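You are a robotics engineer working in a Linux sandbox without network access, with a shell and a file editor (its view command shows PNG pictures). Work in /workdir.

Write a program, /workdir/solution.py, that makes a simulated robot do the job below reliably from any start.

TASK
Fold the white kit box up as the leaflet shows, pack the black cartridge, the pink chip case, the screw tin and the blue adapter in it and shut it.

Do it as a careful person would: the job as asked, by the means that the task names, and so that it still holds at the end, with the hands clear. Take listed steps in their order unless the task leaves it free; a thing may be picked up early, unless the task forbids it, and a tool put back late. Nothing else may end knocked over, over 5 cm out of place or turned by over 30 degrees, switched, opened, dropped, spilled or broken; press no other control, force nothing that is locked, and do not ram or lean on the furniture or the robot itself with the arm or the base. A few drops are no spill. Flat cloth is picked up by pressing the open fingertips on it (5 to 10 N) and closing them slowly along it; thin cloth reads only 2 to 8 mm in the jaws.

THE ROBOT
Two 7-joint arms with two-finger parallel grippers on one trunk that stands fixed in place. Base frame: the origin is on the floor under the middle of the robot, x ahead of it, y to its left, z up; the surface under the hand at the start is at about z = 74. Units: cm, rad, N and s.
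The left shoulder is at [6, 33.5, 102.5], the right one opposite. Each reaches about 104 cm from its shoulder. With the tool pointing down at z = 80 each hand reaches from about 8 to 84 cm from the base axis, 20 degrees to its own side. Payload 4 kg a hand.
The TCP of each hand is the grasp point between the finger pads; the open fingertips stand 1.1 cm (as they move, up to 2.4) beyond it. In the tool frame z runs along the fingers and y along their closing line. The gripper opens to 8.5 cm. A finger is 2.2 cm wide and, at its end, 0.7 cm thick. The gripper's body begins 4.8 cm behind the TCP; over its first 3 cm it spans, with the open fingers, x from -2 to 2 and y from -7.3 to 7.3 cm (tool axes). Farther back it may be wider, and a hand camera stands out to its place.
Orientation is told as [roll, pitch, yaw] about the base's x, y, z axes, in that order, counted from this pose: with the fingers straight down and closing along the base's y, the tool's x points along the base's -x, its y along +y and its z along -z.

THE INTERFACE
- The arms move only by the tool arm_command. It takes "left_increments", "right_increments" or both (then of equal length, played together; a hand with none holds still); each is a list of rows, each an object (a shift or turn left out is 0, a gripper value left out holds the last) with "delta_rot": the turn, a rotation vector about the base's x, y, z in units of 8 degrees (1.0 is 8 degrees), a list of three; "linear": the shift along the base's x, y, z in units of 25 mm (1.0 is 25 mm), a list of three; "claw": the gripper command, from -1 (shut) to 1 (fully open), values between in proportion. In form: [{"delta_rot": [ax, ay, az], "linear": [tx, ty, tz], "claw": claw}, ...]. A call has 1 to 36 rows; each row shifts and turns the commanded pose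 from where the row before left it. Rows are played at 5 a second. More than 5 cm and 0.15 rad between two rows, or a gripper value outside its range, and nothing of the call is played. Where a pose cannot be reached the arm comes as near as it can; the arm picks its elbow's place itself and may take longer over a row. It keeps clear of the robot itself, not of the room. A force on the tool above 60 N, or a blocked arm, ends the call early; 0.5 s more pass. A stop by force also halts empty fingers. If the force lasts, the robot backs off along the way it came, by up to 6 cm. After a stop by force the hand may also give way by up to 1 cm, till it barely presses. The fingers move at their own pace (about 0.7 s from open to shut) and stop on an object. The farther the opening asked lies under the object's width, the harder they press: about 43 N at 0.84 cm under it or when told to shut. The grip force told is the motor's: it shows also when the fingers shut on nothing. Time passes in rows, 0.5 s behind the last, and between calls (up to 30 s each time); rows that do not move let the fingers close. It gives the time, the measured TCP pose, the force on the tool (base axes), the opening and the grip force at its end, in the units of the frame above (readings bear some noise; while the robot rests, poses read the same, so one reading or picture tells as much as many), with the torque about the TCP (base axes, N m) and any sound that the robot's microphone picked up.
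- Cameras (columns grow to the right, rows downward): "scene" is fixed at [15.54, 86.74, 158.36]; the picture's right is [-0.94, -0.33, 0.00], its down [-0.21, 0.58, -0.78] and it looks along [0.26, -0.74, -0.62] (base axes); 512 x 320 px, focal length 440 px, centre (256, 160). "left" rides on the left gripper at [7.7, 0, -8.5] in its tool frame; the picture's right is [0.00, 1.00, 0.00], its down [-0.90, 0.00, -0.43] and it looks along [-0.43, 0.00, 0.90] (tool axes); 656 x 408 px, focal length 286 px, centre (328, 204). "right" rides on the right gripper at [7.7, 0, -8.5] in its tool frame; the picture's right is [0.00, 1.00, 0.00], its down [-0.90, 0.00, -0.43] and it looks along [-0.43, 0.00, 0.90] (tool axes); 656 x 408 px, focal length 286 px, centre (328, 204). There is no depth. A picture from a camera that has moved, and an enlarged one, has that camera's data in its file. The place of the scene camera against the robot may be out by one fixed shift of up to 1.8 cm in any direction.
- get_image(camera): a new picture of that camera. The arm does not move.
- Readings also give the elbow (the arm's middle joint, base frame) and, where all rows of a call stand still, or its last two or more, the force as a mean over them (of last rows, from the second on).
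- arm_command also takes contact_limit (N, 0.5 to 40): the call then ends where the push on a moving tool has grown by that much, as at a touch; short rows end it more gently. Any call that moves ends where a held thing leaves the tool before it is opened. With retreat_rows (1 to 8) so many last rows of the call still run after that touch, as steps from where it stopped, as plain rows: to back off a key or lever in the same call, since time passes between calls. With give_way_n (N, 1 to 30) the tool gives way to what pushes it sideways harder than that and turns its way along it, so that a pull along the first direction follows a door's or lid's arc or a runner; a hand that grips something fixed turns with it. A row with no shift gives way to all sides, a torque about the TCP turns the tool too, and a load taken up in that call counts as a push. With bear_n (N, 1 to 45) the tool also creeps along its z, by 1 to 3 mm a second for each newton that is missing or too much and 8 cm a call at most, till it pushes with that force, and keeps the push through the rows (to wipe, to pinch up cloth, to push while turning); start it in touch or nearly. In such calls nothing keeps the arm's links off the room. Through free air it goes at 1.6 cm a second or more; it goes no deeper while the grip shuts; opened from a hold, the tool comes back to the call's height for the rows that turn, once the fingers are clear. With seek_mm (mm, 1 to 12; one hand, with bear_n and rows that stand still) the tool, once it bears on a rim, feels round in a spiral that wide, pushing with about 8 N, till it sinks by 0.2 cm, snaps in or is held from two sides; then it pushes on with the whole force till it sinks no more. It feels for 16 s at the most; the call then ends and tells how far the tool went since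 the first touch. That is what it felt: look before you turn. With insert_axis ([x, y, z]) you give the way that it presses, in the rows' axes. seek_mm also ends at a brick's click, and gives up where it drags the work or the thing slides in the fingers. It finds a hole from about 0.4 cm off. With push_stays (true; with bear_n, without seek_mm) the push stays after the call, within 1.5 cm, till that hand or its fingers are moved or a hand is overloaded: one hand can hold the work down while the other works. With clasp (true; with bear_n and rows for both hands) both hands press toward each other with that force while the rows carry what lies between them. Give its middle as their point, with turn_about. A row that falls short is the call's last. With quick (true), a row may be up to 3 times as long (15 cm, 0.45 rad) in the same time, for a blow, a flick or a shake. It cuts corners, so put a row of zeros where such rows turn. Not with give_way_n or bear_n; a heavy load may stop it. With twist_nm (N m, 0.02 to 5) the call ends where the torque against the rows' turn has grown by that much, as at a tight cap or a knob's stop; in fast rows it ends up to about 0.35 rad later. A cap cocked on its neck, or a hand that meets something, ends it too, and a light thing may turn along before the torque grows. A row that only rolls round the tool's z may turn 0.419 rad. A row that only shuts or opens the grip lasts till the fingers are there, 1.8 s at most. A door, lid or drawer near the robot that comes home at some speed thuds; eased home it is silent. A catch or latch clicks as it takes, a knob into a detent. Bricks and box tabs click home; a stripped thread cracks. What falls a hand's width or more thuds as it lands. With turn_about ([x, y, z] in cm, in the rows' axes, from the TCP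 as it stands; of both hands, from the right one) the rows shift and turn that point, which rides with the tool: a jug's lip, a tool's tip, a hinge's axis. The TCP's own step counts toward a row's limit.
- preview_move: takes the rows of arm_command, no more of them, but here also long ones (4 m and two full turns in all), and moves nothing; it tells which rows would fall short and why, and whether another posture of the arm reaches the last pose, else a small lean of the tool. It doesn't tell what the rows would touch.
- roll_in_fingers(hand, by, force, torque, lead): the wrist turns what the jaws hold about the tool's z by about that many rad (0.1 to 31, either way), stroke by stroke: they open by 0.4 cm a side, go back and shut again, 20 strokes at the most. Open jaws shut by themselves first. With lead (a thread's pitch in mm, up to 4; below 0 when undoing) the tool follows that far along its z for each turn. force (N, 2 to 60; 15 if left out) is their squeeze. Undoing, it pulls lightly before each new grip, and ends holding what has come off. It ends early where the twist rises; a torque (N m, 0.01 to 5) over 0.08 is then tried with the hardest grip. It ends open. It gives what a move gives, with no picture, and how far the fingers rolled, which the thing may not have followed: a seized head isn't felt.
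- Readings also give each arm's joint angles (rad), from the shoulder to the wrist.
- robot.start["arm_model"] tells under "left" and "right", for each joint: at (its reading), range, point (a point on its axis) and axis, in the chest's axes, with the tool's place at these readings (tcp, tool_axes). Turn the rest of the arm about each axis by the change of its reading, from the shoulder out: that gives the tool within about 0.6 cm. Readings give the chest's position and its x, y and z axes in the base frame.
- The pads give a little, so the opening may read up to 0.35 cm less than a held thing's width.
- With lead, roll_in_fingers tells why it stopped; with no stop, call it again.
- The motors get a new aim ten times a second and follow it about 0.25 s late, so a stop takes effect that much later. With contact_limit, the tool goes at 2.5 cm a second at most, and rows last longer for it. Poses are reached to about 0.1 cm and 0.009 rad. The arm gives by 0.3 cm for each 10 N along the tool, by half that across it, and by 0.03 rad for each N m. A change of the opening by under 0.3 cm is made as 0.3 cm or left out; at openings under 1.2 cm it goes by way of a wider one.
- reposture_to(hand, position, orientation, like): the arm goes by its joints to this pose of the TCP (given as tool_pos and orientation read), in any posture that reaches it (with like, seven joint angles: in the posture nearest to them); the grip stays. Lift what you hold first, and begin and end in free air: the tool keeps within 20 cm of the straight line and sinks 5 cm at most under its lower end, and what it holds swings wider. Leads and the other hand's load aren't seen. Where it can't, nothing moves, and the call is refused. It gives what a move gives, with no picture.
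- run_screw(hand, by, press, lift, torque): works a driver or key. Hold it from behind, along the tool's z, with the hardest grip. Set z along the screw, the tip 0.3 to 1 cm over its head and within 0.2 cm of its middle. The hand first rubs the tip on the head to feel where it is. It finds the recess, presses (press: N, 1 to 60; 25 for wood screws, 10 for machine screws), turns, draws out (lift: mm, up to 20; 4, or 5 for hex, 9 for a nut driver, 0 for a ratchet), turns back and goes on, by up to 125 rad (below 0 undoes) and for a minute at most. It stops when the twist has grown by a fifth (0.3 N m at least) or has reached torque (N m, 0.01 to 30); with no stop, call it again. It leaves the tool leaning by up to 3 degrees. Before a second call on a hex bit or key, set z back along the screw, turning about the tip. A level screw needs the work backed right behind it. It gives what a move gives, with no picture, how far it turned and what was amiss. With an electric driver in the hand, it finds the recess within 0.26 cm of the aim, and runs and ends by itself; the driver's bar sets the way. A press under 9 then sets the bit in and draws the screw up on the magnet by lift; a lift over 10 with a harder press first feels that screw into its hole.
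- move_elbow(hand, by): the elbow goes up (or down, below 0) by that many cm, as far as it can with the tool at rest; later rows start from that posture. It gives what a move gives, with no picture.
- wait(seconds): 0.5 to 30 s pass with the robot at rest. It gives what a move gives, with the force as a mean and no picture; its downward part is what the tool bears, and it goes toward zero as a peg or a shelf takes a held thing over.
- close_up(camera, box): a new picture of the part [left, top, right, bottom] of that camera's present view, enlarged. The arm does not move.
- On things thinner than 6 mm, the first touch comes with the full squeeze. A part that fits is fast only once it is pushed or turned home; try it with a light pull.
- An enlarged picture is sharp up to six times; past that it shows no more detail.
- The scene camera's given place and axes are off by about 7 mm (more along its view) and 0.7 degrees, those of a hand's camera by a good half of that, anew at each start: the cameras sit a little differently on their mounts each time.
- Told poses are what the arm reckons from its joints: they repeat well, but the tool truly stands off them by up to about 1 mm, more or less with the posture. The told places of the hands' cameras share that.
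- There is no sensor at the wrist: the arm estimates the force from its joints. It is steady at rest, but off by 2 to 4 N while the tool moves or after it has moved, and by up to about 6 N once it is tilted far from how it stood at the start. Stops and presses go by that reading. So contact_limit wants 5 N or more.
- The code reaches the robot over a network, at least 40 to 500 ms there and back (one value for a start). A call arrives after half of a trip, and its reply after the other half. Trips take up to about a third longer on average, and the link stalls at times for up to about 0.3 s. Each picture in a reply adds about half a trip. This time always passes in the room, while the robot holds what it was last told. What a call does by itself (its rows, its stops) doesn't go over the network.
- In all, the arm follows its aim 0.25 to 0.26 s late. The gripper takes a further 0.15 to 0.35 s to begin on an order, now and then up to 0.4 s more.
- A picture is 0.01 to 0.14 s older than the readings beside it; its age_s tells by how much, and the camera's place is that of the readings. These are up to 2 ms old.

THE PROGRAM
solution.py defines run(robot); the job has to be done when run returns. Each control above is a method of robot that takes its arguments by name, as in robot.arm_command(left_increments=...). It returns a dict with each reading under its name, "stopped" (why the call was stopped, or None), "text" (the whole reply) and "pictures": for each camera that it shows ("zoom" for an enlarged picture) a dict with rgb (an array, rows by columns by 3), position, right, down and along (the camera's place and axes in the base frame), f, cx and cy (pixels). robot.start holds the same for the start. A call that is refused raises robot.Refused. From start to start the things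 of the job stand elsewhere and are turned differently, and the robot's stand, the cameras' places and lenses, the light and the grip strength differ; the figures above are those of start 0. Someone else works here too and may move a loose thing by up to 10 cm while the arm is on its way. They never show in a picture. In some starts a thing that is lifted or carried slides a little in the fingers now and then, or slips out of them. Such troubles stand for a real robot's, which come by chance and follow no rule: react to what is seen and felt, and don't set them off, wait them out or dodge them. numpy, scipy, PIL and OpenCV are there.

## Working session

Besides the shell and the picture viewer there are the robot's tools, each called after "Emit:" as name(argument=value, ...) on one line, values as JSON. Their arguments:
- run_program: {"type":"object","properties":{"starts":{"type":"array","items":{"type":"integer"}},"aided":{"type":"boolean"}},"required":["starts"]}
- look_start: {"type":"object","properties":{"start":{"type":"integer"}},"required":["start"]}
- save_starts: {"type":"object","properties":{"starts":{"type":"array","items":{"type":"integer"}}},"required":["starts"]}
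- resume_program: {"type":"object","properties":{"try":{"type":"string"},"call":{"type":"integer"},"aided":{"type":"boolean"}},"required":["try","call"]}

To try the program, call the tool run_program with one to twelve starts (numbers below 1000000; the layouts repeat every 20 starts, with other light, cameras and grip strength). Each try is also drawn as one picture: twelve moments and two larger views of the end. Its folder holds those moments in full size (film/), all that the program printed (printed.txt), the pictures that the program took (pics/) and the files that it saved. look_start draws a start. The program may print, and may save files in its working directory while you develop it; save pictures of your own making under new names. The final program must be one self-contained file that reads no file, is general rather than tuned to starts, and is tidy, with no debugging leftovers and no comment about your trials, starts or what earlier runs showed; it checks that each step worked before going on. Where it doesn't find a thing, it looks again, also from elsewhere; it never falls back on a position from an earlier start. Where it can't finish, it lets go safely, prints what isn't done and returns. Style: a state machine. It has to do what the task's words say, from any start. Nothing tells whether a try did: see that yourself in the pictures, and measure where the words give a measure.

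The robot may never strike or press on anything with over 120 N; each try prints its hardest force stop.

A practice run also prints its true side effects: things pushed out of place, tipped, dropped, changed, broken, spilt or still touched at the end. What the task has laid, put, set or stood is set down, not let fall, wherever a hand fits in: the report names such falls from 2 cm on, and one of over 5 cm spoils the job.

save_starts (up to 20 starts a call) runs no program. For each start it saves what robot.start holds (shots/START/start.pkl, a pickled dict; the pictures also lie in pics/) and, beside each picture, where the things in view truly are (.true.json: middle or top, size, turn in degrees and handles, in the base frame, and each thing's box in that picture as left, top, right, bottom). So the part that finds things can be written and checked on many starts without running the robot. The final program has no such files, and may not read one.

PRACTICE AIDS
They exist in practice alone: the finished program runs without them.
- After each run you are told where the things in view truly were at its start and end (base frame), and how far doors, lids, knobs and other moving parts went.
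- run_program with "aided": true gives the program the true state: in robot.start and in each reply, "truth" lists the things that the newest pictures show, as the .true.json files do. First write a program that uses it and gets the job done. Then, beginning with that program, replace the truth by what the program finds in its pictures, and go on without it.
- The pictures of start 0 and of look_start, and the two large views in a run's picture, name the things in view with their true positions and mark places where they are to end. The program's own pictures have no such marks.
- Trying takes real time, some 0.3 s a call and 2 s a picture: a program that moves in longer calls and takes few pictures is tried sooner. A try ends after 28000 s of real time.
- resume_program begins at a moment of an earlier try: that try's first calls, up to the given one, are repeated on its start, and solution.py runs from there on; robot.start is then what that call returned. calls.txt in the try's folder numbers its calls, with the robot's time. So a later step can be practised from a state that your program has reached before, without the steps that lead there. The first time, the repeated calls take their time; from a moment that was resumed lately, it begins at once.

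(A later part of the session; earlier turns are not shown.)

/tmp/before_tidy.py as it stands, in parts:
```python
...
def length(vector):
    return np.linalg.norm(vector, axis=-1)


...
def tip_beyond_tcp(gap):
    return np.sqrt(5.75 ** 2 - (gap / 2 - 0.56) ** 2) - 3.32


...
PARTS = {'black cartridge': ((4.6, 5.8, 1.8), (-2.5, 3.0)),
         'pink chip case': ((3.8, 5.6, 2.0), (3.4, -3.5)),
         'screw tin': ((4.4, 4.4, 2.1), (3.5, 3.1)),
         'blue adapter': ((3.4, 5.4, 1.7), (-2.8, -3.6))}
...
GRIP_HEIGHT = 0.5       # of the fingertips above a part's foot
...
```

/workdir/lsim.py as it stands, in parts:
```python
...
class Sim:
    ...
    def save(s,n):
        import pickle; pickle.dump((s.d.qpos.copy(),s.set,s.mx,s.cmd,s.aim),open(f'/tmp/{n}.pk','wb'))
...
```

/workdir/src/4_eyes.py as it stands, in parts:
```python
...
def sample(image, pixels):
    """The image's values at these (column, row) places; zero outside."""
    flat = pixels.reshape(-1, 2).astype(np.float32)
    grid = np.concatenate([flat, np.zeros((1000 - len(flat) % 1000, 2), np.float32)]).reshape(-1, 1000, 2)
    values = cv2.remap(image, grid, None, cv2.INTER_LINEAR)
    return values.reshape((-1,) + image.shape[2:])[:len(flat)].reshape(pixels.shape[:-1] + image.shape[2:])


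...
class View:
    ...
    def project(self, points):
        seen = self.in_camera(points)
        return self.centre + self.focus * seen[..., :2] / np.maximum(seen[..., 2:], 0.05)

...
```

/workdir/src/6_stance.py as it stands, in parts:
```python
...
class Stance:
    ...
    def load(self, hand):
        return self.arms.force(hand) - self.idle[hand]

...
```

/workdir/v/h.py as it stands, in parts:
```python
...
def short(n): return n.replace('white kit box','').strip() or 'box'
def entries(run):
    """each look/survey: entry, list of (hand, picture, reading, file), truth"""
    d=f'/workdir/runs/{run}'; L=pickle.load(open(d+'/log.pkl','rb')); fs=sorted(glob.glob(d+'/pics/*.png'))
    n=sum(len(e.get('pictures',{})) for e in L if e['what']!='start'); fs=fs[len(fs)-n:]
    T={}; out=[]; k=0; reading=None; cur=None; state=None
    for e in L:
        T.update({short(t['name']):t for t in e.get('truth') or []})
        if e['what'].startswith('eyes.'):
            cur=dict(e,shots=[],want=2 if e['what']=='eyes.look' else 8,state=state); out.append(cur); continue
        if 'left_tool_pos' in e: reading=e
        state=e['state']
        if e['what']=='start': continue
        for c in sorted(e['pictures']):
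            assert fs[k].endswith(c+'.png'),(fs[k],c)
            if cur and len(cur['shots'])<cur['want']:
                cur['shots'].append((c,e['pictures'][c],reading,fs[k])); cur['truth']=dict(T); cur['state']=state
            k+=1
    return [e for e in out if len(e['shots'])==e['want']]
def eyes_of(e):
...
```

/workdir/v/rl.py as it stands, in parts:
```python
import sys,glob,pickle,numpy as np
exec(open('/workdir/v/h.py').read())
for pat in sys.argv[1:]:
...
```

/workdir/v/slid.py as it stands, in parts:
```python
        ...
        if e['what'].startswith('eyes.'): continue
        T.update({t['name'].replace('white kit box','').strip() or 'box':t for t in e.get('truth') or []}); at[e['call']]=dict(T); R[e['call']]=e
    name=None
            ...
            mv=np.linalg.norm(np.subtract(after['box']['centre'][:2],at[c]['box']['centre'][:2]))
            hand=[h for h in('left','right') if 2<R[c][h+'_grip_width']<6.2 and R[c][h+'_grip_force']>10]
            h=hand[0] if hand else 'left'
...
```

```bash
cd /workdir; sed -i "s/at\[e\['call'\]\]=dict(T); R\[e\['call'\]\]=e/at[e['call']]=dict(T); last=e if 'left_grip_width' in e else last; R[e['call']]=dict(last,what=e['what'])/" v/slid.py; python3 v/slid.py '068_*' '071_*' '078_*' '079_*' '081_*' '089_*'
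```

```text
068_start61 black [0, -3] bottom 2.50 tilt 0 moved 0.0 tcp 5.49 w4.59  0
068_start61 pink  [1, 1] bottom 1.00 tilt 0 moved 0.0 tcp 3.84 w3.81  0
068_start61 screw [-1, 0] bottom 0.95 tilt 0 moved 0.0 tcp 3.66 w4.39  0
068_start61 blue  [1, -3] bottom 1.05 tilt 0 moved 0.0 tcp 3.86 w3.40  0
068_start65 black [1, 2] bottom 1.00 tilt 0 moved 0.0 tcp 3.80 w4.60  0
068_start65 pink  [4, -1] bottom 1.00 tilt 0 moved 0.0 tcp 3.86 w3.78  0
068_start65 screw [-1, -1] bottom 0.95 tilt 0 moved 0.0 tcp 3.85 w4.37  0
068_start65 blue  [-3, -1] bottom 0.95 tilt 0 moved 0.0 tcp 3.90 w3.39  0
068_start66 black [-14, 0] bottom 0.00 tilt 0 moved 0.0 tcp 3.60 w4.59 REDO 0
068_start66 black [-1, 0] bottom 1.00 tilt 0 moved 0.0 tcp 3.75 w4.59  0
068_start66 pink  [2, 1] bottom 0.90 tilt 0 moved 0.0 tcp 3.76 w3.81  0
068_start66 screw [0, 0] bottom 0.95 tilt 0 moved 0.0 tcp 3.98 w4.33  0
068_start66 blue  [-3, 1] bottom 0.75 tilt 0 moved 0.0 tcp 4.01 w3.40  0
068_start69 black [2, -3] bottom 1.10 tilt 0 moved 0.0 tcp 3.91 w4.61  0
068_start69 pink  [-1, 0] bottom 0.90 tilt 0 moved 0.0 tcp 3.68 w3.82  0
068_start69 screw [0, 1] bottom 0.95 tilt 0 moved 0.0 tcp 3.58 w4.39  0
068_start69 blue  [1, -3] bottom 0.95 tilt 0 moved 0.0 tcp 3.89 w3.38  0
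068_start72 black [-4, 4] bottom 2.40 tilt 1 moved 0.0 tcp 5.54 w4.61  1
068_start72 pink  [1, 4] bottom 2.70 tilt 0 moved 0.0 tcp 5.52 w3.81  1
068_start72 screw [0, 0] bottom 0.85 tilt 0 moved 0.0 tcp 3.81 w4.42  0
068_start72 blue  [6, 1] bottom 0.95 tilt 0 moved 0.0 tcp 3.83 w3.39  0
068_start73 black [0, 0] bottom 0.90 tilt 0 moved 0.0 tcp 3.82 w4.60  0
068_start73 pink  [-4, 1] bottom 0.70 tilt 1 moved 0.0 tcp 3.79 w3.80  1
068_start73 screw [0, -1] bottom 0.95 tilt 0 moved 0.0 tcp 3.66 w4.36  0
068_start73 blue  [0, -4] bottom 0.95 tilt 0 moved 0.0 tcp 3.65 w3.40  0
068_start74 black [-1, 0] bottom 2.60 tilt 0 moved 0.0 tcp 5.51 w4.65  0
068_start74 pink  [1, -1] bottom 0.90 tilt 0 moved 0.0 tcp 3.78 w3.81  0
068_start74 screw [-1, -1] bottom 2.65 tilt 0 moved 0.0 tcp 5.54 w4.40  0
068_start74 blue  [-1, -4] bottom 0.95 tilt 0 moved 0.0 tcp 3.89 w3.39  0
068_start79 black [1, 1] bottom 2.70 tilt 0 moved 0.0 tcp 5.34 w4.61  0
068_start79 pink  [-5, -1] bottom 1.00 tilt 0 moved 0.0 tcp 4.02 w3.81  0
068_start79 screw [0, -1] bottom 0.95 tilt 0 moved 0.0 tcp 3.79 w4.35  0
068_start79 blue  [2, 4] bottom 0.85 tilt 0 moved 0.0 tcp 3.81 w3.39  0
071_start60 black [-5, -4] bottom 2.20 tilt 0 moved 0.0 tcp 5.65 w4.60  0
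071_start60 pink  [-5, -2] bottom 0.80 tilt 0 moved 0.0 tcp 3.81 w3.78  0
071_start60 screw [0, 0] bottom 2.65 tilt 0 moved 0.0 tcp 5.43 w4.33  0
071_start60 blue  [-3, -2] bottom 0.75 tilt 1 moved 0.0 tcp 3.84 w3.39  3
071_start62 black [0, 1] bottom 1.00 tilt 0 moved 0.0 tcp 3.81 w4.59  0
071_start62 pink  [0, 0] bottom 1.00 tilt 0 moved 0.0 tcp 3.79 w3.81  0
071_start62 screw [0, -1] bottom 0.95 tilt 0 moved 0.0 tcp 3.97 w4.37  0
071_start62 blue  [2, -4] bottom 0.95 tilt 0 moved 0.0 tcp 3.88 w3.41  0
071_start63 black [2, -4] bottom 2.70 tilt 0 moved 0.0 tcp 5.35 w4.60  0
071_start63 pink  [-4, -2] bottom 1.00 tilt 0 moved 0.0 tcp 3.88 w3.80  0
071_start63 screw [1, -1] bottom 0.95 tilt 0 moved 0.0 tcp 3.90 w4.41  0
071_start63 blue  [0, 0] bottom 0.85 tilt 0 moved 0.0 tcp 3.79 w3.40  0
071_start64 black [2, 2] bottom 2.70 tilt 0 moved 0.0 tcp 5.46 w4.59  0
071_start64 pink  [2, 3] bottom 0.90 tilt 0 moved 0.0 tcp 3.74 w3.81  0
071_start64 screw [1, -1] bottom 0.95 tilt 0 moved 0.0 tcp 3.68 w4.40  0
071_start64 blue  [0, 0] bottom 0.95 tilt 0 moved 0.0 tcp 3.88 w3.39  0
071_start67 black [0, -3] bottom 0.90 tilt 0 moved 0.0 tcp 3.93 w4.60  0
071_start67 pink  [-1, 0] bottom 1.00 tilt 0 moved 0.0 tcp 3.90 w3.80  0
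071_start67 screw [0, 0] bottom 0.95 tilt 0 moved 0.0 tcp 3.74 w4.37  0
071_start67 blue  [1, -1] bottom 0.95 tilt 0 moved 0.0 tcp 3.76 w3.40  0
071_start68 black [2, -3] bottom 1.00 tilt 0 moved 0.0 tcp 3.89 w4.60  0
071_start68 pink  [0, 1] bottom 1.00 tilt 0 moved 0.0 tcp 3.75 w3.80  0
071_start68 screw [0, 0] bottom 0.95 tilt 0 moved 0.0 tcp 3.85 w4.33  0
071_start68 blue  [2, -2] bottom 0.95 tilt 0 moved 0.0 tcp 3.87 w3.38  0
071_start70 black [-1, 4] bottom 1.10 tilt 0 moved 0.0 tcp 3.86 w4.64  0
071_start70 pink  [-5, 3] bottom 0.80 tilt 1 moved 0.0 tcp 3.88 w3.81  1
071_start70 screw [1, 0] bottom 1.05 tilt 0 moved 0.0 tcp 3.72 w4.42  0
071_start70 blue  [0, 0] bottom 0.95 tilt 1 moved 0.0 tcp 3.80 w3.39  0
071_start71 black [-2, -5] bottom 2.80 tilt 0 moved 0.0 tcp 5.57 w4.61  0
071_start71 pink  [-1, -1] bottom 1.00 tilt 0 moved 0.0 tcp 3.84 w3.79  0
071_start71 screw [0, 0] bottom 0.95 tilt 0 moved 0.0 tcp 3.70 w4.37  0
071_start71 blue  [0, -2] bottom 0.95 tilt 0 moved 0.0 tcp 3.74 w3.41  0
071_start75 black [-1, 1] bottom 2.70 tilt 0 moved 0.0 tcp 5.28 w4.60  0
071_start75 pink  [-3, 1] bottom 1.00 tilt 0 moved 0.0 tcp 3.63 w3.80  0
071_start75 screw [1, 1] bottom 0.95 tilt 0 moved 0.0 tcp 3.87 w4.32  0
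071_start75 blue  [-1, 5] bottom 0.95 tilt 0 moved 0.0 tcp 3.94 w3.41  0
071_start76 black [2, 1] bottom 1.00 tilt 0 moved 0.0 tcp 3.81 w4.60  0
071_start76 pink  [1, -1] bottom 1.00 tilt 0 moved 0.0 tcp 3.84 w3.80  0
071_start76 screw [0, 1] bottom 1.05 tilt 0 moved 0.0 tcp 3.98 w4.40  0
071_start76 blue  [2, -2] bottom 1.05 tilt 0 moved 0.0 tcp 3.85 w3.40  0
071_start77 black [2, 0] bottom 0.90 tilt 0 moved 0.0 tcp 3.73 w4.60  0
071_start77 pink  [1, -4] bottom 1.00 tilt 0 moved 0.0 tcp 3.78 w3.80  0
071_start77 screw [1, 0] bottom 2.65 tilt 0 moved 0.0 tcp 5.51 w4.35  0
071_start77 blue  [-2, 1] bottom 0.95 tilt 0 moved 0.0 tcp 3.82 w3.40  0
071_start78 black [-2, -1] bottom 2.50 tilt 2 moved 0.0 tcp 5.44 w4.59  2
071_start78 pink  [-6, 1] bottom 1.00 tilt 0 moved 0.0 tcp 3.97 w3.81  0
071_start78 screw [1, -1] bottom 0.85 tilt 0 moved 0.0 tcp 3.62 w4.40  0
071_start78 blue  [-3, -4] bottom 0.95 tilt 0 moved 0.0 tcp 3.83 w3.40  0
078_start60 black [0, -4] bottom 1.00 tilt 0 moved 0.0 tcp 3.72 w4.60  0
078_start60 pink  [1, -2] bottom 1.00 tilt 0 moved 0.0 tcp 3.75 w3.78  0
078_start60 screw [-1, 2] bottom 0.95 tilt 0 moved 0.0 tcp 3.88 w4.33  0
078_start60 blue  [-1, -2] bottom 0.95 tilt 0 moved 0.0 tcp 3.96 w3.39  0
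078_start61 black [0, -2] bottom 0.90 tilt 0 moved 0.0 tcp 3.75 w4.69  0
078_start61 pink  [1, -1] bottom 1.00 tilt 0 moved 0.0 tcp 3.85 w3.81  0
078_start61 screw [1, -2] bottom 1.05 tilt 0 moved 0.0 tcp 3.71 w4.39  0
078_start61 blue  [1, -2] bottom 0.95 tilt 0 moved 0.0 tcp 3.71 w3.40  0
078_start62 black [0, 0] bottom 0.90 tilt 0 moved 0.0 tcp 3.75 w4.59  0
078_start62 pink  [1, 1] bottom 0.90 tilt 0 moved 0.0 tcp 3.71 w3.81  0
078_start62 screw [0, -2] bottom 0.95 tilt 0 moved 0.0 tcp 3.87 w4.37  0
078_start62 blue  [2, -5] bottom 0.95 tilt 0 moved 0.0 tcp 3.94 w3.41  0
078_start63 black [0, -3] bottom 2.70 tilt 0 moved 0.0 tcp 5.48 w4.60  0
078_start63 pink  [3, -4] bottom 1.00 tilt 0 moved 0.0 tcp 3.81 w3.80  0
078_start63 screw [1, -2] bottom 0.95 tilt 0 moved 0.0 tcp 3.83 w4.41  0
078_start63 blue  [0, 0] bottom 0.95 tilt 0 moved 0.0 tcp 3.75 w3.40  0
078_start65 black [2, 0] bottom 1.00 tilt 0 moved 0.0 tcp 3.74 w4.60  0
078_start65 pink  [0, 1] bottom 1.00 tilt 0 moved 0.0 tcp 3.81 w3.78  0
078_start65 screw [0, 1] bottom 0.95 tilt 0 moved 0.0 tcp 3.68 w4.37  0
078_start65 blue  [3, -5] bottom 1.05 tilt 0 moved 0.0 tcp 3.80 w3.39  0
078_start67 black [1, -4] bottom 0.90 tilt 0 moved 0.0 tcp 3.56 w4.60  0
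078_start67 pink  [-2, -1] bottom 1.00 tilt 0 moved 0.0 tcp 3.81 w3.80  0
078_start67 screw [-4, 0] bottom 0.75 tilt 0 moved 0.0 tcp 3.79 w4.32  0
078_start67 blue  [-3, 0] bottom 0.65 tilt 4 moved 0.0 tcp 3.82 w3.40  4
078_start68 black [2, 1] bottom 1.00 tilt 0 moved 0.0 tcp 3.75 w4.60  0
078_start68 pink  [0, 0] bottom 1.00 tilt 0 moved 0.0 tcp 3.85 w3.84  0
078_start68 screw [1, 1] bottom 0.95 tilt 0 moved 0.0 tcp 3.68 w4.33  0
078_start68 blue  [1, -1] bottom 0.95 tilt 0 moved 0.0 tcp 3.82 w3.38  0
078_start70 black [-1, 3] bottom 1.00 tilt 0 moved 0.0 tcp 3.68 w4.61  0
078_start70 pink  [0, 3] bottom 0.90 tilt 0 moved 0.0 tcp 3.80 w3.81  0
078_start70 screw [-1, 1] bottom 0.95 tilt 0 moved 0.0 tcp 3.85 w4.32  0
078_start70 blue  [1, 0] bottom 0.95 tilt 0 moved 0.0 tcp 3.94 w3.39  0
079_start60 black [1, -4] bottom 2.70 tilt 0 moved 0.0 tcp 5.49 w4.60  0
079_start60 pink  [-1, -1] bottom 1.00 tilt 0 moved 0.0 tcp 3.80 w3.78  0
079_start60 screw [-2, -7] bottom 2.75 tilt 0 moved 0.0 tcp 5.44 w4.41  0
079_start60 blue  [-1, -2] bottom 0.95 tilt 0 moved 0.0 tcp 3.78 w3.39  0
079_start61 black [-1, -2] bottom 0.90 tilt 0 moved 0.0 tcp 3.74 w4.59  0
079_start61 pink  [1, 0] bottom 1.00 tilt 0 moved 0.0 tcp 3.74 w3.81  0
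079_start61 screw [-3, -3] bottom 2.65 tilt 0 moved 0.0 tcp 5.59 w4.32  0
079_start61 blue  [0, 0] bottom 0.95 tilt 0 moved 0.0 tcp 3.85 w3.40  0
079_start65 black [1, 1] bottom 1.00 tilt 0 moved 0.0 tcp 3.85 w4.60  0
079_start65 pink  [0, 0] bottom 1.00 tilt 0 moved 0.0 tcp 3.79 w3.78  0
079_start65 screw [-1, 0] bottom 2.65 tilt 0 moved 0.0 tcp 5.45 w4.37  0
079_start65 blue  [3, -6] bottom 0.95 tilt 0 moved 0.0 tcp 3.85 w3.39  0
079_start66 black [1, 2] bottom 2.70 tilt 0 moved 0.0 tcp 5.51 w4.66  0
079_start66 pink  [0, 1] bottom 1.00 tilt 0 moved 0.0 tcp 3.85 w3.81  0
079_start66 screw [1, -2] bottom 0.95 tilt 0 moved 0.0 tcp 3.81 w4.37  0
079_start66 blue  [0, 2] bottom 1.05 tilt 0 moved 0.0 tcp 3.89 w3.40  0
079_start68 black [1, -1] bottom 0.90 tilt 0 moved 0.0 tcp 4.00 w4.60  0
079_start68 pink  [1, 2] bottom 1.00 tilt 0 moved 0.0 tcp 3.82 w3.80  0
079_start68 screw [-1, 0] bottom 0.95 tilt 0 moved 0.0 tcp 3.81 w4.41  0
079_start68 blue  [1, 1] bottom 0.95 tilt 0 moved 0.0 tcp 3.72 w3.38  0
079_start69 black [1, -3] bottom 1.00 tilt 0 moved 0.0 tcp 3.94 w4.61  0
079_start69 pink  [0, 0] bottom 1.00 tilt 0 moved 0.0 tcp 3.91 w3.82  0
079_start69 screw [0, 0] bottom 0.85 tilt 0 moved 0.0 tcp 3.74 w4.39  0
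079_start69 blue  [1, -2] bottom 0.95 tilt 0 moved 0.0 tcp 4.07 w3.38  0
079_start70 black [-1, 3] bottom 0.90 tilt 0 moved 0.0 tcp 3.70 w4.64  0
079_start70 pink  [-6, 4] bottom 0.70 tilt 2 moved 0.0 tcp 3.79 w3.81  2
079_start70 screw [0, 0] bottom 1.05 tilt 0 moved 0.0 tcp 3.86 w4.42  0
079_start70 blue  [0, 2] bottom 0.95 tilt 0 moved 0.0 tcp 3.86 w3.39  0
081_start64 black [2, 3] bottom 2.60 tilt 0 moved 0.0 tcp 5.48 w4.65  0
081_start64 pink  [1, 4] bottom 2.70 tilt 0 moved 0.0 tcp 5.51 w3.81  0
081_start64 screw [0, -2] bottom 1.05 tilt 0 moved 0.0 tcp 3.82 w4.40  0
081_start64 blue  [0, -1] bottom 1.05 tilt 0 moved 0.0 tcp 3.84 w3.39  0
081_start71 black [0, -2] bottom 1.00 tilt 0 moved 0.0 tcp 3.79 w4.61  0
081_start71 pink  [-3, 0] bottom 1.00 tilt 1 moved 0.0 tcp 3.83 w3.79  0
081_start71 screw [0, -1] bottom 0.95 tilt 0 moved 0.0 tcp 3.68 w4.37  0
081_start71 blue  [0, -3] bottom 1.05 tilt 0 moved 0.0 tcp 3.85 w3.41  0
081_start72 black [-1, 0] bottom 1.00 tilt 0 moved 0.0 tcp 3.72 w4.61  0
081_start72 pink  [0, 1] bottom 1.00 tilt 0 moved 0.0 tcp 3.77 w3.81  0
081_start72 screw [0, 4] bottom 0.95 tilt 0 moved 0.0 tcp 3.73 w4.42  0
081_start72 blue  [4, 4] bottom 0.95 tilt 0 moved 0.0 tcp 4.07 w3.39  0
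081_start73 black [-2, -1] bottom 1.00 tilt 0 moved 0.0 tcp 3.97 w4.60  0
081_start73 pink  [0, -1] bottom 1.00 tilt 0 moved 0.0 tcp 3.90 w3.80  0
081_start73 screw [0, 0] bottom 0.95 tilt 0 moved 0.0 tcp 3.86 w4.36  0
081_start73 blue  [3, -1] bottom 1.05 tilt 0 moved 0.0 tcp 3.92 w3.40  0
081_start74 black [0, 0] bottom 2.60 tilt 0 moved 0.0 tcp 5.42 w4.59  0
081_start74 pink  [-1, 0] bottom 0.90 tilt 0 moved 0.0 tcp 3.77 w3.81  0
081_start74 screw [1, -2] bottom 2.55 tilt 0 moved 0.0 tcp 5.40 w4.40  0
081_start74 blue  [0, -4] bottom 0.95 tilt 0 moved 0.0 tcp 3.82 w3.39  0
081_start75 black [-1, 1] bottom 2.60 tilt 0 moved 0.0 tcp 5.38 w4.60  0
081_start75 pink  [-3, 0] bottom 1.00 tilt 0 moved 0.0 tcp 3.70 w3.80  0
081_start75 screw [0, 0] bottom 1.05 tilt 0 moved 0.0 tcp 3.71 w4.37  0
081_start75 blue  [-1, 5] bottom 0.95 tilt 0 moved 0.0 tcp 3.85 w3.41  0
081_start76 black [0, -1] bottom 1.00 tilt 0 moved 0.0 tcp 3.82 w4.60  0
081_start76 pink  [1, 0] bottom 1.00 tilt 0 moved 0.0 tcp 3.79 w3.80  0
081_start76 screw [1, 0] bottom 0.95 tilt 0 moved 0.0 tcp 3.69 w4.36  0
081_start76 blue  [3, -2] bottom 2.65 tilt 0 moved 0.0 tcp 5.55 w3.40  0
081_start77 black [2, -1] bottom 1.00 tilt 0 moved 0.0 tcp 3.81 w4.60  0
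081_start77 pink  [9, 2] bottom 0.00 tilt 1 moved 14.7 tcp 3.82 w3.80  1
081_start78 black [3, 1] bottom 0.90 tilt 0 moved 0.0 tcp 3.73 w4.59  0
081_start78 pink  [3, 0] bottom 1.00 tilt 0 moved 0.0 tcp 3.80 w3.81  0
081_start78 screw [-1, 1] bottom 0.95 tilt 0 moved 0.0 tcp 3.81 w4.32  0
081_start78 blue  [0, -7] bottom 0.95 tilt 0 moved 0.0 tcp 3.71 w3.40  0
081_start79 black [0, 0] bottom 1.00 tilt 0 moved 0.0 tcp 3.81 w4.61  0
081_start79 pink  [1, 1] bottom 1.00 tilt 0 moved 0.0 tcp 3.84 w3.81  0
081_start79 screw [0, 1] bottom 2.75 tilt 0 moved 0.0 tcp 5.52 w4.35  0
081_start79 blue  [1, 3] bottom 0.85 tilt 0 moved 0.0 tcp 3.78 w3.39  0
089_start111 black [-6, 1] bottom 4.70 tilt 1 moved 0.0 tcp 7.76 w4.60  1
089_start111 pink  [-3, 0] bottom 5.00 tilt 0 moved 0.0 tcp 7.86 w3.80  0
089_start111 blue  [-4, 1] bottom 4.85 tilt 0 moved 0.0 tcp 7.81 w3.40  0
089_start113 black [-8, 0] bottom 4.40 tilt 1 moved 8.3 tcp 7.61 w4.59  1
089_start117 blue  [-3, -5] bottom 4.95 tilt 0 moved 0.0 tcp 7.80 w3.40  0
089_start118 pink  [-3, -5] bottom 4.80 tilt 1 moved 0.0 tcp 7.74 w3.80  1
089_start72 screw [-6, -1] bottom 3.95 tilt 0 moved 14.5 tcp 7.90 w4.35  0
089_start72 blue  [4, 4] bottom 4.95 tilt 0 moved 7.0 tcp 7.76 w3.39  3
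210 [0.85   0.95   1.     2.5875 4.95  ]
```

```bash
cd /workdir; ls runs/089_start72; grep -n "~slid" -B6 -A8 runs/089_start72/log.txt | cut -c1-230 | sed -n 30,110p
```

```text
calls.txt
film
film.png
log.pkl
log.txt
pics
printed.txt
solution.py
317-   ~look #359 0.7s q0.81 box(41.6 1.3 30.0) pink(46.3 0.2 30) sight bl,pi,sc,bl,
318-== pack a part screw tin #359 t=796
--
336-   ~look #384 0.4s q0.81 box(41.8 1.3 29.6) sight sc,
337-#385 R[1.3 -34.0 0.56|-0 -2 1|w6.56 0N] 
338-#386 R[1.3 -33.9 0.67|-0 -0 -0|w4.35 32N] 
339-#388 R[-2.5 -14.2 1.72|1 -2 3|w4.35 31N]  screw(47.1 -12.5 1.0 y110)
340-#389 R[-2.4 -14.3 5.70|-0 1 -2|w4.35 32N]  screw(47.2 -12.0 5.0 y169)
341-   ~look #391 0.4s q0.83 box(41.8 1.2 29.6) sight 
342:   ~slid [-6 -1] 0.78 0.78
343-#393 L[26.9 26.5 23.84|2 1 -2|j7 -6] 
344-#394 R[3.6 3.3 5.63|-0 -1 0|w4.35 31N]  B=46 box(37.0 14.9 0.1 y39) black(33.1 15.7 1.2 y-140) pink(41.8 14.4 1.3 y-141) screw(43.8 6.2 4.9 y169)
345-   ~look #396 0.3s q0.13 box(41.8 1.2 29.6) sight 
346-!!  the box is not seen where it should be
347-== survey screw tin #396 t=882
348-#397 R[3.7 3.3 4.44|-0 -2 2|w4.35 32N]  screw(43.8 6.2 3.7 y169)   ! ["stopped in row 5 (right hand): the force on the tool changed by as much as was asked; the commanded pose now lies on the row's line, as far along as the to
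349-#398 R[3.7 3.3 4.30|1 1 2|w5.25 1N]  screw(43.8 6.1 1.0 y172)
350-#399 R[3.7 3.3 4.31|1 1 2|w5.25 1N] 
--
373-   ~look #431 0.4s q0.81 box(38.4 23.2 17.6) sight sc,bl,
374-#432 L[-0.1 -17.7 0.37|1 1 -0|w6.66 0N] 
375-#433 L[-0.1 -17.7 0.52|1 0 2|w4.35 30N] 
376-#435 L[-2.5 -14.3 1.51|0 1 -2|w4.35 30N]  screw(40.4 8.8 2.0 y173)
377-#436 L[-2.5 -14.3 5.49|0 1 -1|w4.35 30N]  screw(40.4 8.8 6.0 y161)
378-   ~look #438 0.4s q0.80 box(38.4 23.2 17.6) sight bl,
379:   ~slid [-1  0] 0.97 0.97
380-#440 L[3.5 3.2 5.48|2 0 -2|w4.35 29N]  screw(40.8 27.3 6.0 y161)
381-   ~look #442 0.6s q0.80 box(38.4 23.2 17.7) sight bl,pi,bl,
382-#443 L[3.5 3.2 0.81|1 1 0|w4.35 29N]  screw(40.8 27.3 1.3 y161)   ! ["stopped in row 11 (left hand): the force on the tool changed by as much as was asked; the commanded pose now lies on the row's line, as far along as the too
383-#444 L[3.5 3.2 0.62|2 1 -1|w5.25 0N] 
384-#445 L[3.5 3.2 3.52|2 2 -0|w5.25 0N] 
385-#446 L[3.5 3.2 21.95|0 1 -2|w5.25 0N|j7 115] 
386-   ~look #448 0.6s q0.84 box(38.4 23.2 18.0) screw(40.7 27.5 0) sight bl,pi,sc,bl,
387-== pack a part blue adapter #448 t=1002
--
392-   ~look #455 0.3s q0.84 box(38.4 23.2 18.0) sight bl,
393-#456 R[12.0 -42.7 0.38|-0 -0 -0|w5.6 0N] 
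394-#457 R[12.1 -42.6 0.52|2 -0 -0|w3.39 32N] 
395-#459 R[-2.6 -14.6 1.40|0 -1 -0|w3.39 32N]  blue(40.3 8.4 1.7 y32)
396-#460 R[-2.6 -14.6 5.44|-0 -0 -1|w3.39 32N]  blue(40.6 8.5 5.8 y-162)
397-   ~look #462 0.3s q0.73 box(38.4 23.2 18.0) sight 
398:   ~slid [4 4] 0.99 0.99
399-#464 R[-2.9 -3.7 5.39|1 -2 0|w3.39 32N]  box(37.2 29.9 0.1 y10) black(34.2 32.3 1.2 y-169) pink(41.3 27.0 1.3 y-170) screw(40.1 33.8 1.3 y153) blue(37.0 18.8 5.3 y-161 t3)
400-   ~look #466 0.3s q0.34 box(38.4 23.2 18.0) sight 
401-!!  the box is not seen where it should be
402-== survey blue adapter #466 t=1035
403-#467 R[-2.9 -3.7 4.42|-0 -1 2|w3.39 32N]  B=44 blue(37.0 18.8 4.3 y-161 t3)   ! ["stopped in row 5 (right hand): the force on the tool changed by as much as was asked; the commanded pose now lies on the row's line, as far alon
404-#468 R[-2.9 -3.7 4.40|-0 0 2|w4.19 1N]  blue(36.5 18.5 0.8 y-161)
405-#469 R[-2.9 -3.7 4.40|-0 0 3|w4.19 1N] 
406-#470 L[12.1 29.7 23.96|2 0 -0|w5.25 0N|j7 106] R[-2.9 -3.7 24.04|0 -0 0|w4.19 0N|j7 122] 
--
452-   ~look #531 0.3s q0.77 box(44.9 14.5 52.2) BAD blue 0.26 10 sight bl,
453-#532 L[-7.6 -17.9 0.43|2 -1 -0|w5.6 0N] 
454-#533 L[-7.6 -17.9 0.58|2 -0 -0|w3.39 32N]  blue(54.3 -2.7 0.8 y-117)
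455-#535 L[-2.3 -14.6 1.57|2 2 -2|w3.39 32N]  blue(54.9 3.4 1.8 y-117)
456-#536 L[-2.4 -14.6 5.52|1 -0 -1|w3.39 32N]  blue(54.8 3.4 5.8 y-127)
457-   ~look #538 0.4s q0.82 box(44.9 14.5 52.3) sight bl,
458:   ~slid [0 0] 0.96 0.96
459-#540 L[-2.6 -3.6 5.55|1 -2 -1|w3.39 32N]  blue(46.0 10.0 5.8 y-127)
460-   ~look #542 0.7s q0.86 box(45.0 14.5 52.4) sight bl,
461-#543 L[-2.7 -3.6 0.85|2 0 4|w3.39 32N]  blue(46.0 9.9 1.1 y-127)
462-#544 L[-2.7 -3.6 0.56|1 2 1|w4.19 0N] 
463-#545 L[-2.8 -3.6 3.46|1 -0 1|w4.19 0N] 
464-#546 L[-2.7 -3.6 21.97|2 1 -0|w4.19 0N|j7 75] 
465-   ~look #548 0.6s q0.86 box(44.9 14.5 52.4) blue(45.8 9.9 54) sight bl,pi,sc,bl,
466-== shut the lid None #548 t=1234
```

```bash
cd /workdir; cat > v/held.py <<'E'
exec(open('/workdir/v/h.py').read())
import re
def held_cases(globs):
    out=[]
    for d in sorted(sum([glob.glob('/workdir/runs/'+g) for g in globs],[])):
        try: L=pickle.load(open(d+'/log.pkl','rb')); txt=open(d+'/log.txt').read().split('\n')
        except Exception: continue
        fs=sorted(glob.glob(d+'/pics/*.png')); n=sum(len(e.get('pictures',{})) for e in L if e['what']!='start'); fs=fs[len(fs)-n:]
        T={}; k=0; want=0; E=None
        for e in L:
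            T.update({short(t['name']):t for t in e.get('truth') or []})
            if e['what'].startswith('eyes.'): E=e; continue
            if 'left_tool_pos' in e: reading=e
            if e['what']=='start': continue
            for c in sorted(e['pictures']):
                w=reading[c+'_grip_width']
                if e['state']=='pack a part' and reading[c+'_grip_force']>10 and 3<w<4.9:
                    name=min(PARTS,key=lambda p:abs(PARTS[p][0][0]-0.0-w)+(0 if p in T and length(np.subtract(T[p]['centre'][:2],reading[c+'_tool_pos'][:2]))<2 else 9))
                    out.append(dict(run=d.split('/')[-1],call=e['call'],name=name,truth=T.get(name),e=dict(E,shots=[(c,e['pictures'][c],reading,fs[k])]),hand=c,z=reading[c+'_tool_pos'][2]-74))
                k+=1
    return out
E
cat > /tmp/t1.py <<'E'
exec(open('/workdir/v/held.py').read())
C=held_cases(['089_start72','089_start113'])
ims=[]
for c in C:
    t=c['truth']; print(c['run'],c['call'],c['name'],'%.2f'%c['z'],'%.2f'%(t['centre'][2]-74-PARTS[c['name']][0][2]/2),t.get('tilt'))
sel=[c for c in C if c['name'] in('screw tin','blue adapter')][:16]
for c in sel:
    im=np.array(Image.open(c['e']['shots'][0][3]).convert('RGB'))[100:408,178:478].copy(); cv2.putText(im,str(c['call']),(5,20),0,0.7,(255,0,0),2); ims.append(im)
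while len(ims)%4: ims.append(ims[0]*0)
Image.fromarray(np.vstack([np.hstack(ims[i:i+4]) for i in range(0,len(ims),4)])).save('/tmp/a.png')
E
python3 /tmp/t1.py
```

```text
089_start113 476 black cartridge 2.67 0.00 0
089_start113 480 black cartridge 7.61 4.40 1
089_start113 482 black cartridge 7.61 4.40 1
089_start113 484 black cartridge 7.62 4.40 1
089_start72 321 black cartridge 2.83 0.00 0
089_start72 324 black cartridge 7.75 4.90 0
089_start72 326 black cartridge 7.75 4.90 0
089_start72 328 black cartridge 7.69 4.90 0
089_start72 345 pink chip case 2.82 0.00 0
089_start72 348 pink chip case 7.84 5.00 0
089_start72 350 pink chip case 7.84 5.00 0
089_start72 352 pink chip case 7.76 5.00 0
089_start72 387 screw tin 2.87 0.05 0
089_start72 391 screw tin 7.90 3.95 0
089_start72 392 screw tin 7.90 3.95 0
089_start72 396 screw tin 7.83 3.85 0
089_start72 434 screw tin 2.72 -0.05 0
089_start72 437 screw tin 7.69 4.95 0
089_start72 439 screw tin 7.69 4.95 0
089_start72 441 screw tin 7.68 4.95 0
089_start72 458 blue adapter 2.84 -0.05 0
089_start72 462 blue adapter 7.76 4.95 0
089_start72 463 blue adapter 7.76 4.95 0
089_start72 466 blue adapter 7.71 4.45 3
089_start72 534 blue adapter 2.90 -0.05 0
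089_start72 537 blue adapter 7.84 4.95 0
089_start72 539 blue adapter 7.84 4.95 0
089_start72 541 blue adapter 7.87 4.95 0
```

View /tmp/a.png

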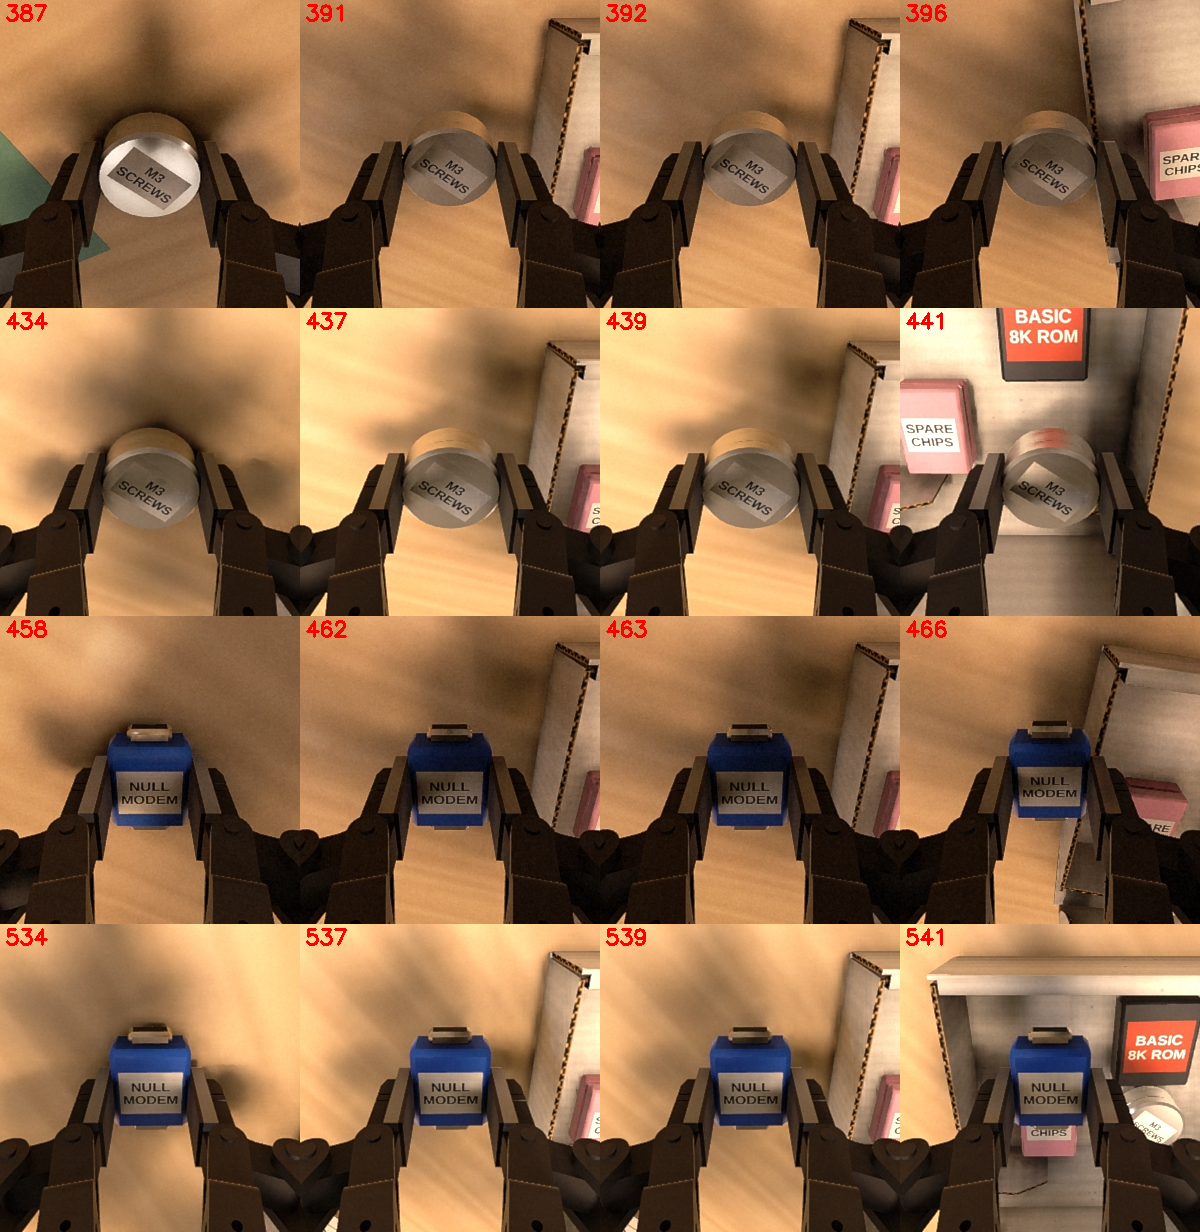

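```bash
cd /workdir; cat > /tmp/t2.py <<'E'
exec(open('/workdir/v/held.py').read())
C=held_cases(['068_*','071_*','078_*','079_*','081_*','089_*'])
def top(view,name,sag,half):
    # plane below the camera, in the hand's own level frame
    right=view.axes[0]; out=np.cross([0,0,1],right); out*=-np.sign(out@view.axes[2])
    steps=[np.arange(-h,h+1e-6,0.05) for h in half]
    a,b=np.meshgrid(*steps,indexing='ij')
    depth=8.5+tip_beyond_tcp(PARTS[name][0][0])+GRIP_HEIGHT-PARTS[name][0][2]+sag
    P=view.eye+(a-7.7)[...,None]*out+b[...,None]*right-[0,0,depth]
    return sample(np.sqrt(view.energy[...,2]),view.project(P))
first=None; res=[]
for c in C:
    t=c['truth']
    if t is None: continue
    eyes,(v,)=eyes_of(c['e']); name=c['name']; bottom=t['centre'][2]-74-PARTS[name][0][2]/2
    w=PARTS[name][0][0]/2-0.25
    if c['z']<3.2 and bottom<0.15:
        first=(c['run'],name,top(v,name,0,(1.7,w)),c['z']-bottom); continue
    if not first or first[:2]!=(c['run'],name): continue
    sags=np.arange(-0.3,1.51,0.1)
    l=[cv2.matchTemplate(top(v,name,s,(2.9,w+0.2)),first[2],cv2.TM_CCOEFF_NORMED) for s in sags]
    m=[x.max() for x in l]; k=int(np.argmax(m)); sh=(np.array(np.unravel_index(l[k].argmax(),l[k].shape))-[24,4])*0.05
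    true=c['z']-bottom-first[3]; res.append((true,sags[k],m[k]))
    if abs(true)>0.25 or abs(sags[k])>0.15 or m[k]<0.75: print(c['run'],c['call'],name[:5],'true %.2f est %.1f like %.2f'%res[-1],np.round(sh,2),t.get('tilt'))
r=np.array(res); print(len(r),np.std(r[:,0]-r[:,1]),np.percentile(r[:,2],[1,5,50]))
E
python3 /tmp/t2.py
```

```text
068_start65 300 pink  true -0.02 est 0.2 like 0.95 [-0.1  -0.05] 0
068_start65 330 screw true -0.06 est 0.0 like 0.67 [0. 0.] 0
068_start66 217 black true 1.02 est 1.1 like 0.89 [-0.15 -0.1 ] 0
068_start66 219 black true 1.02 est 1.1 like 0.89 [-0.15 -0.1 ] 0
068_start66 322 blue  true 0.16 est 0.2 like 0.94 [-0.05  0.  ] 0
068_start66 323 blue  true 0.16 est 0.2 like 0.94 [-0.05  0.  ] 0
068_start66 326 blue  true 0.15 est 0.2 like 0.95 [-0.05  0.  ] 0
068_start69 371 screw true 0.10 est 0.0 like 0.71 [0. 0.] 0
068_start69 392 blue  true -0.02 est 0.1 like 0.70 [-0.1  -0.05] 0
068_start69 394 blue  true -0.02 est 0.1 like 0.69 [-0.1  -0.05] 0
068_start69 396 blue  true -0.06 est 0.0 like 0.71 [ 0.05 -0.05] 0
068_start72 279 black true 0.30 est 0.3 like 0.94 [-0.05  0.  ] 1
068_start72 281 black true 0.30 est 0.2 like 0.94 [0.05 0.  ] 1
068_start72 283 black true 0.35 est 0.4 like 0.95 [-0.1  0. ] 1
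068_start72 307 pink  true 0.44 est 0.4 like 0.96 [-0.05  0.  ] 1
068_start73 273 pink  true 0.27 est 0.3 like 0.96 [0. 0.] 1
068_start73 275 pink  true 0.27 est 0.3 like 0.96 [0. 0.] 1
068_start73 278 pink  true 0.23 est 0.3 like 0.95 [0. 0.] 1
068_start74 449 blue  true 0.09 est 0.2 like 0.93 [-0.1   0.05] 0
068_start79 331 screw true -0.07 est 0.0 like 0.71 [0. 0.] 0
071_start60 262 black true 0.44 est 0.5 like 0.96 [-0.1  0. ] 0
071_start60 264 black true 0.44 est 0.5 like 0.95 [-0.1  0. ] 0
071_start60 266 black true 0.41 est 0.5 like 0.91 [-0.1  0. ] 0
071_start60 288 pink  true 0.27 est 0.3 like 0.95 [0. 0.] 0
071_start60 290 pink  true 0.27 est 0.3 like 0.95 [0. 0.] 0
071_start60 293 pink  true 0.23 est 0.2 like 0.95 [0.05 0.  ] 0
071_start60 338 blue  true 0.19 est 0.2 like 0.81 [-0.05  0.  ] 1
071_start60 339 blue  true 0.19 est 0.4 like 0.81 [-0.2  0. ] 2
071_start60 342 blue  true 0.33 est 0.6 like 0.85 [-0.2  0. ] 3
071_start62 308 screw true 0.50 est 0.5 like 0.72 [-0.05  0.05] 0
071_start64 328 screw true 0.05 est 0.0 like 0.70 [0.05 0.  ] 0
071_start67 261 black true 0.05 est 0.2 like 0.93 [-0.15 -0.05] 0
071_start67 329 screw true -0.03 est 0.0 like 0.74 [0.05 0.  ] 0
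071_start70 287 pink  true 0.22 est 0.2 like 0.98 [-0.05  0.  ] 1
071_start70 289 pink  true 0.22 est 0.2 like 0.98 [-0.05  0.  ] 1
071_start70 292 pink  true 0.20 est 0.2 like 0.96 [-0.05  0.  ] 1
071_start70 317 screw true -0.02 est 0.1 like 0.72 [-0.1  0. ] 0
071_start71 320 screw true -0.06 est 0.1 like 0.67 [-0.05  0.  ] 0
071_start71 340 blue  true 0.12 est 0.2 like 0.69 [-0.1  0. ] 0
071_start71 342 blue  true 0.12 est 0.2 like 0.69 [-0.1  0. ] 0
071_start71 344 blue  true 0.06 est 0.2 like 0.72 [-0.1  0. ] 0
071_start75 308 screw true -0.12 est 0.0 like 0.70 [0. 0.] 0
071_start75 328 blue  true 0.04 est 0.2 like 0.95 [-0.05  0.05] 0
071_start75 329 blue  true 0.04 est 0.2 like 0.95 [-0.05  0.05] 0
071_start77 292 screw true -0.05 est 0.1 like 0.66 [0.   0.05] 0
071_start77 312 blue  true -0.05 est -0.1 like 0.74 [0.  0.1] 0
071_start77 313 blue  true -0.05 est -0.1 like 0.73 [0.  0.1] 0
071_start78 293 black true 0.19 est 0.4 like 0.95 [-0.15 -0.05] 2
071_start78 295 black true 0.19 est 0.4 like 0.95 [-0.15 -0.05] 2
071_start78 297 black true 0.19 est 0.4 like 0.95 [-0.15  0.  ] 2
071_start78 372 blue  true -0.05 est 0.2 like 0.94 [-0.05  0.  ] 0
078_start65 392 screw true 0.09 est 0.0 like 0.70 [0. 0.] 0
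078_start65 416 blue  true 0.23 est 0.5 like 0.90 [-0.15 -0.05] 0
078_start67 296 black true -0.02 est 0.2 like 0.92 [-0.1   0.05] 0
078_start67 298 black true -0.02 est 0.2 like 0.92 [-0.1   0.05] 0
078_start67 363 screw true 0.30 est 0.1 like 0.69 [0.1 0. ] 0
078_start67 364 screw true 0.30 est 0.1 like 0.68 [0.1 0. ] 0
078_start67 367 screw true 0.26 est 0.2 like 0.67 [0.05 0.  ] 0
078_start67 387 blue  true 0.24 est 0.6 like 0.85 [-0.3  0. ] 4
078_start67 388 blue  true 0.24 est 0.7 like 0.84 [-0.4  0. ] 4
078_start67 391 blue  true 0.22 est 0.6 like 0.87 [-0.3  0. ] 4
078_start70 370 screw true 0.06 est 0.0 like 0.71 [-0.05  0.  ] 0
079_start60 327 screw true -0.05 est 0.0 like 0.75 [0.   0.05] 0
079_start65 329 screw true 0.08 est 0.0 like 0.72 [0. 0.] 0
079_start65 349 blue  true -0.05 est 0.1 like 0.73 [-0.05  0.  ] 0
079_start65 350 blue  true -0.05 est 0.1 like 0.73 [-0.05  0.  ] 0
079_start68 353 screw true 0.02 est -0.1 like 0.73 [0.05 0.05] 0
079_start69 294 pink  true 0.00 est -0.2 like 0.98 [0.15 0.  ] 0
079_start70 293 pink  true 0.31 est 0.3 like 0.97 [-0.1  0. ] 2
079_start70 295 pink  true 0.31 est 0.3 like 0.97 [-0.1  0. ] 2
079_start70 298 pink  true 0.28 est 0.3 like 0.94 [-0.1  0. ] 2
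079_start70 323 screw true 0.06 est 0.0 like 0.71 [0. 0.] 0
081_start64 306 screw true 0.05 est 0.0 like 0.73 [0.   0.05] 0
081_start64 307 screw true 0.05 est 0.0 like 0.73 [0.   0.05] 0
081_start64 311 screw true 0.01 est 0.0 like 0.68 [0.   0.05] 0
081_start71 273 black true -0.02 est 0.2 like 0.96 [-0.1  0. ] 0
081_start71 327 screw true 0.01 est 0.0 like 0.68 [0.   0.05] 0
081_start71 347 blue  true 0.04 est 0.0 like 0.67 [ 0.1  -0.05] 0
081_start71 349 blue  true 0.04 est 0.0 like 0.66 [ 0.1  -0.05] 0
081_start71 351 blue  true 0.02 est 0.2 like 0.74 [-0.05 -0.05] 0
081_start73 319 screw true -0.11 est 0.0 like 0.68 [0.05 0.  ] 0
081_start73 339 blue  true -0.06 est 0.3 like 0.82 [-0.25  0.05] 0
081_start73 340 blue  true -0.06 est 0.3 like 0.82 [-0.25  0.05] 0
081_start74 361 screw true -0.08 est -0.1 like 0.74 [0.05 0.  ] 0
081_start74 385 blue  true -0.06 est 0.2 like 0.93 [-0.15  0.  ] 0
081_start75 390 blue  true 0.10 est 0.2 like 0.94 [-0.1  0. ] 0
081_start76 326 screw true -0.09 est 0.0 like 0.72 [0. 0.] 0
081_start76 372 blue  true -0.07 est 0.2 like 0.88 [-0.2  0. ] 0
081_start77 294 pink  true 0.98 est 0.9 like 0.30 [-1.2  0. ] 1
081_start77 296 pink  true 0.98 est 0.9 like 0.31 [-1.2  0. ] 1
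081_start77 299 pink  true 0.89 est 1.0 like 0.25 [-1.2   0.05] 1
089_start111 275 black true 0.22 est 0.4 like 0.92 [-0.1   0.05] 1
089_start111 277 black true 0.22 est 0.3 like 0.93 [-0.05  0.05] 1
089_start111 279 black true 0.38 est 0.3 like 0.92 [0.05 0.05] 2
089_start111 301 pink  true 0.00 est 0.2 like 0.95 [-0.1  0. ] 0
089_start113 480 black true 0.54 est 0.6 like 0.97 [-0.05  0.  ] 1
089_start113 482 black true 0.54 est 0.6 like 0.97 [-0.05  0.  ] 1
089_start113 484 black true 0.55 est 0.6 like 0.98 [-0.05  0.  ] 1
089_start117 336 blue  true 0.09 est 0.2 like 0.80 [-0.15  0.05] 0
089_start117 337 blue  true 0.09 est 0.2 like 0.80 [-0.15  0.05] 0
089_start118 342 pink  true 0.21 est 0.3 like 0.94 [0.   0.05] 1
089_start118 344 pink  true 0.21 est 0.3 like 0.93 [0.   0.05] 1
089_start118 346 pink  true 0.18 est 0.3 like 0.91 [0.   0.05] 1
089_start118 372 screw true 0.00 est 0.1 like 0.71 [-0.1   0.05] 0
089_start72 391 screw true 1.13 est 1.1 like 0.79 [-0.5  0. ] 0
089_start72 392 screw true 1.13 est 1.1 like 0.79 [-0.5  0. ] 0
089_start72 396 screw true 1.16 est 1.0 like 0.74 [-0.45  0.  ] 0
089_start72 466 blue  true 0.37 est 0.7 like 0.92 [-0.3   0.05] 3
629 0.09042234035639697 [0.6734321  0.72491626 0.94776547]
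```

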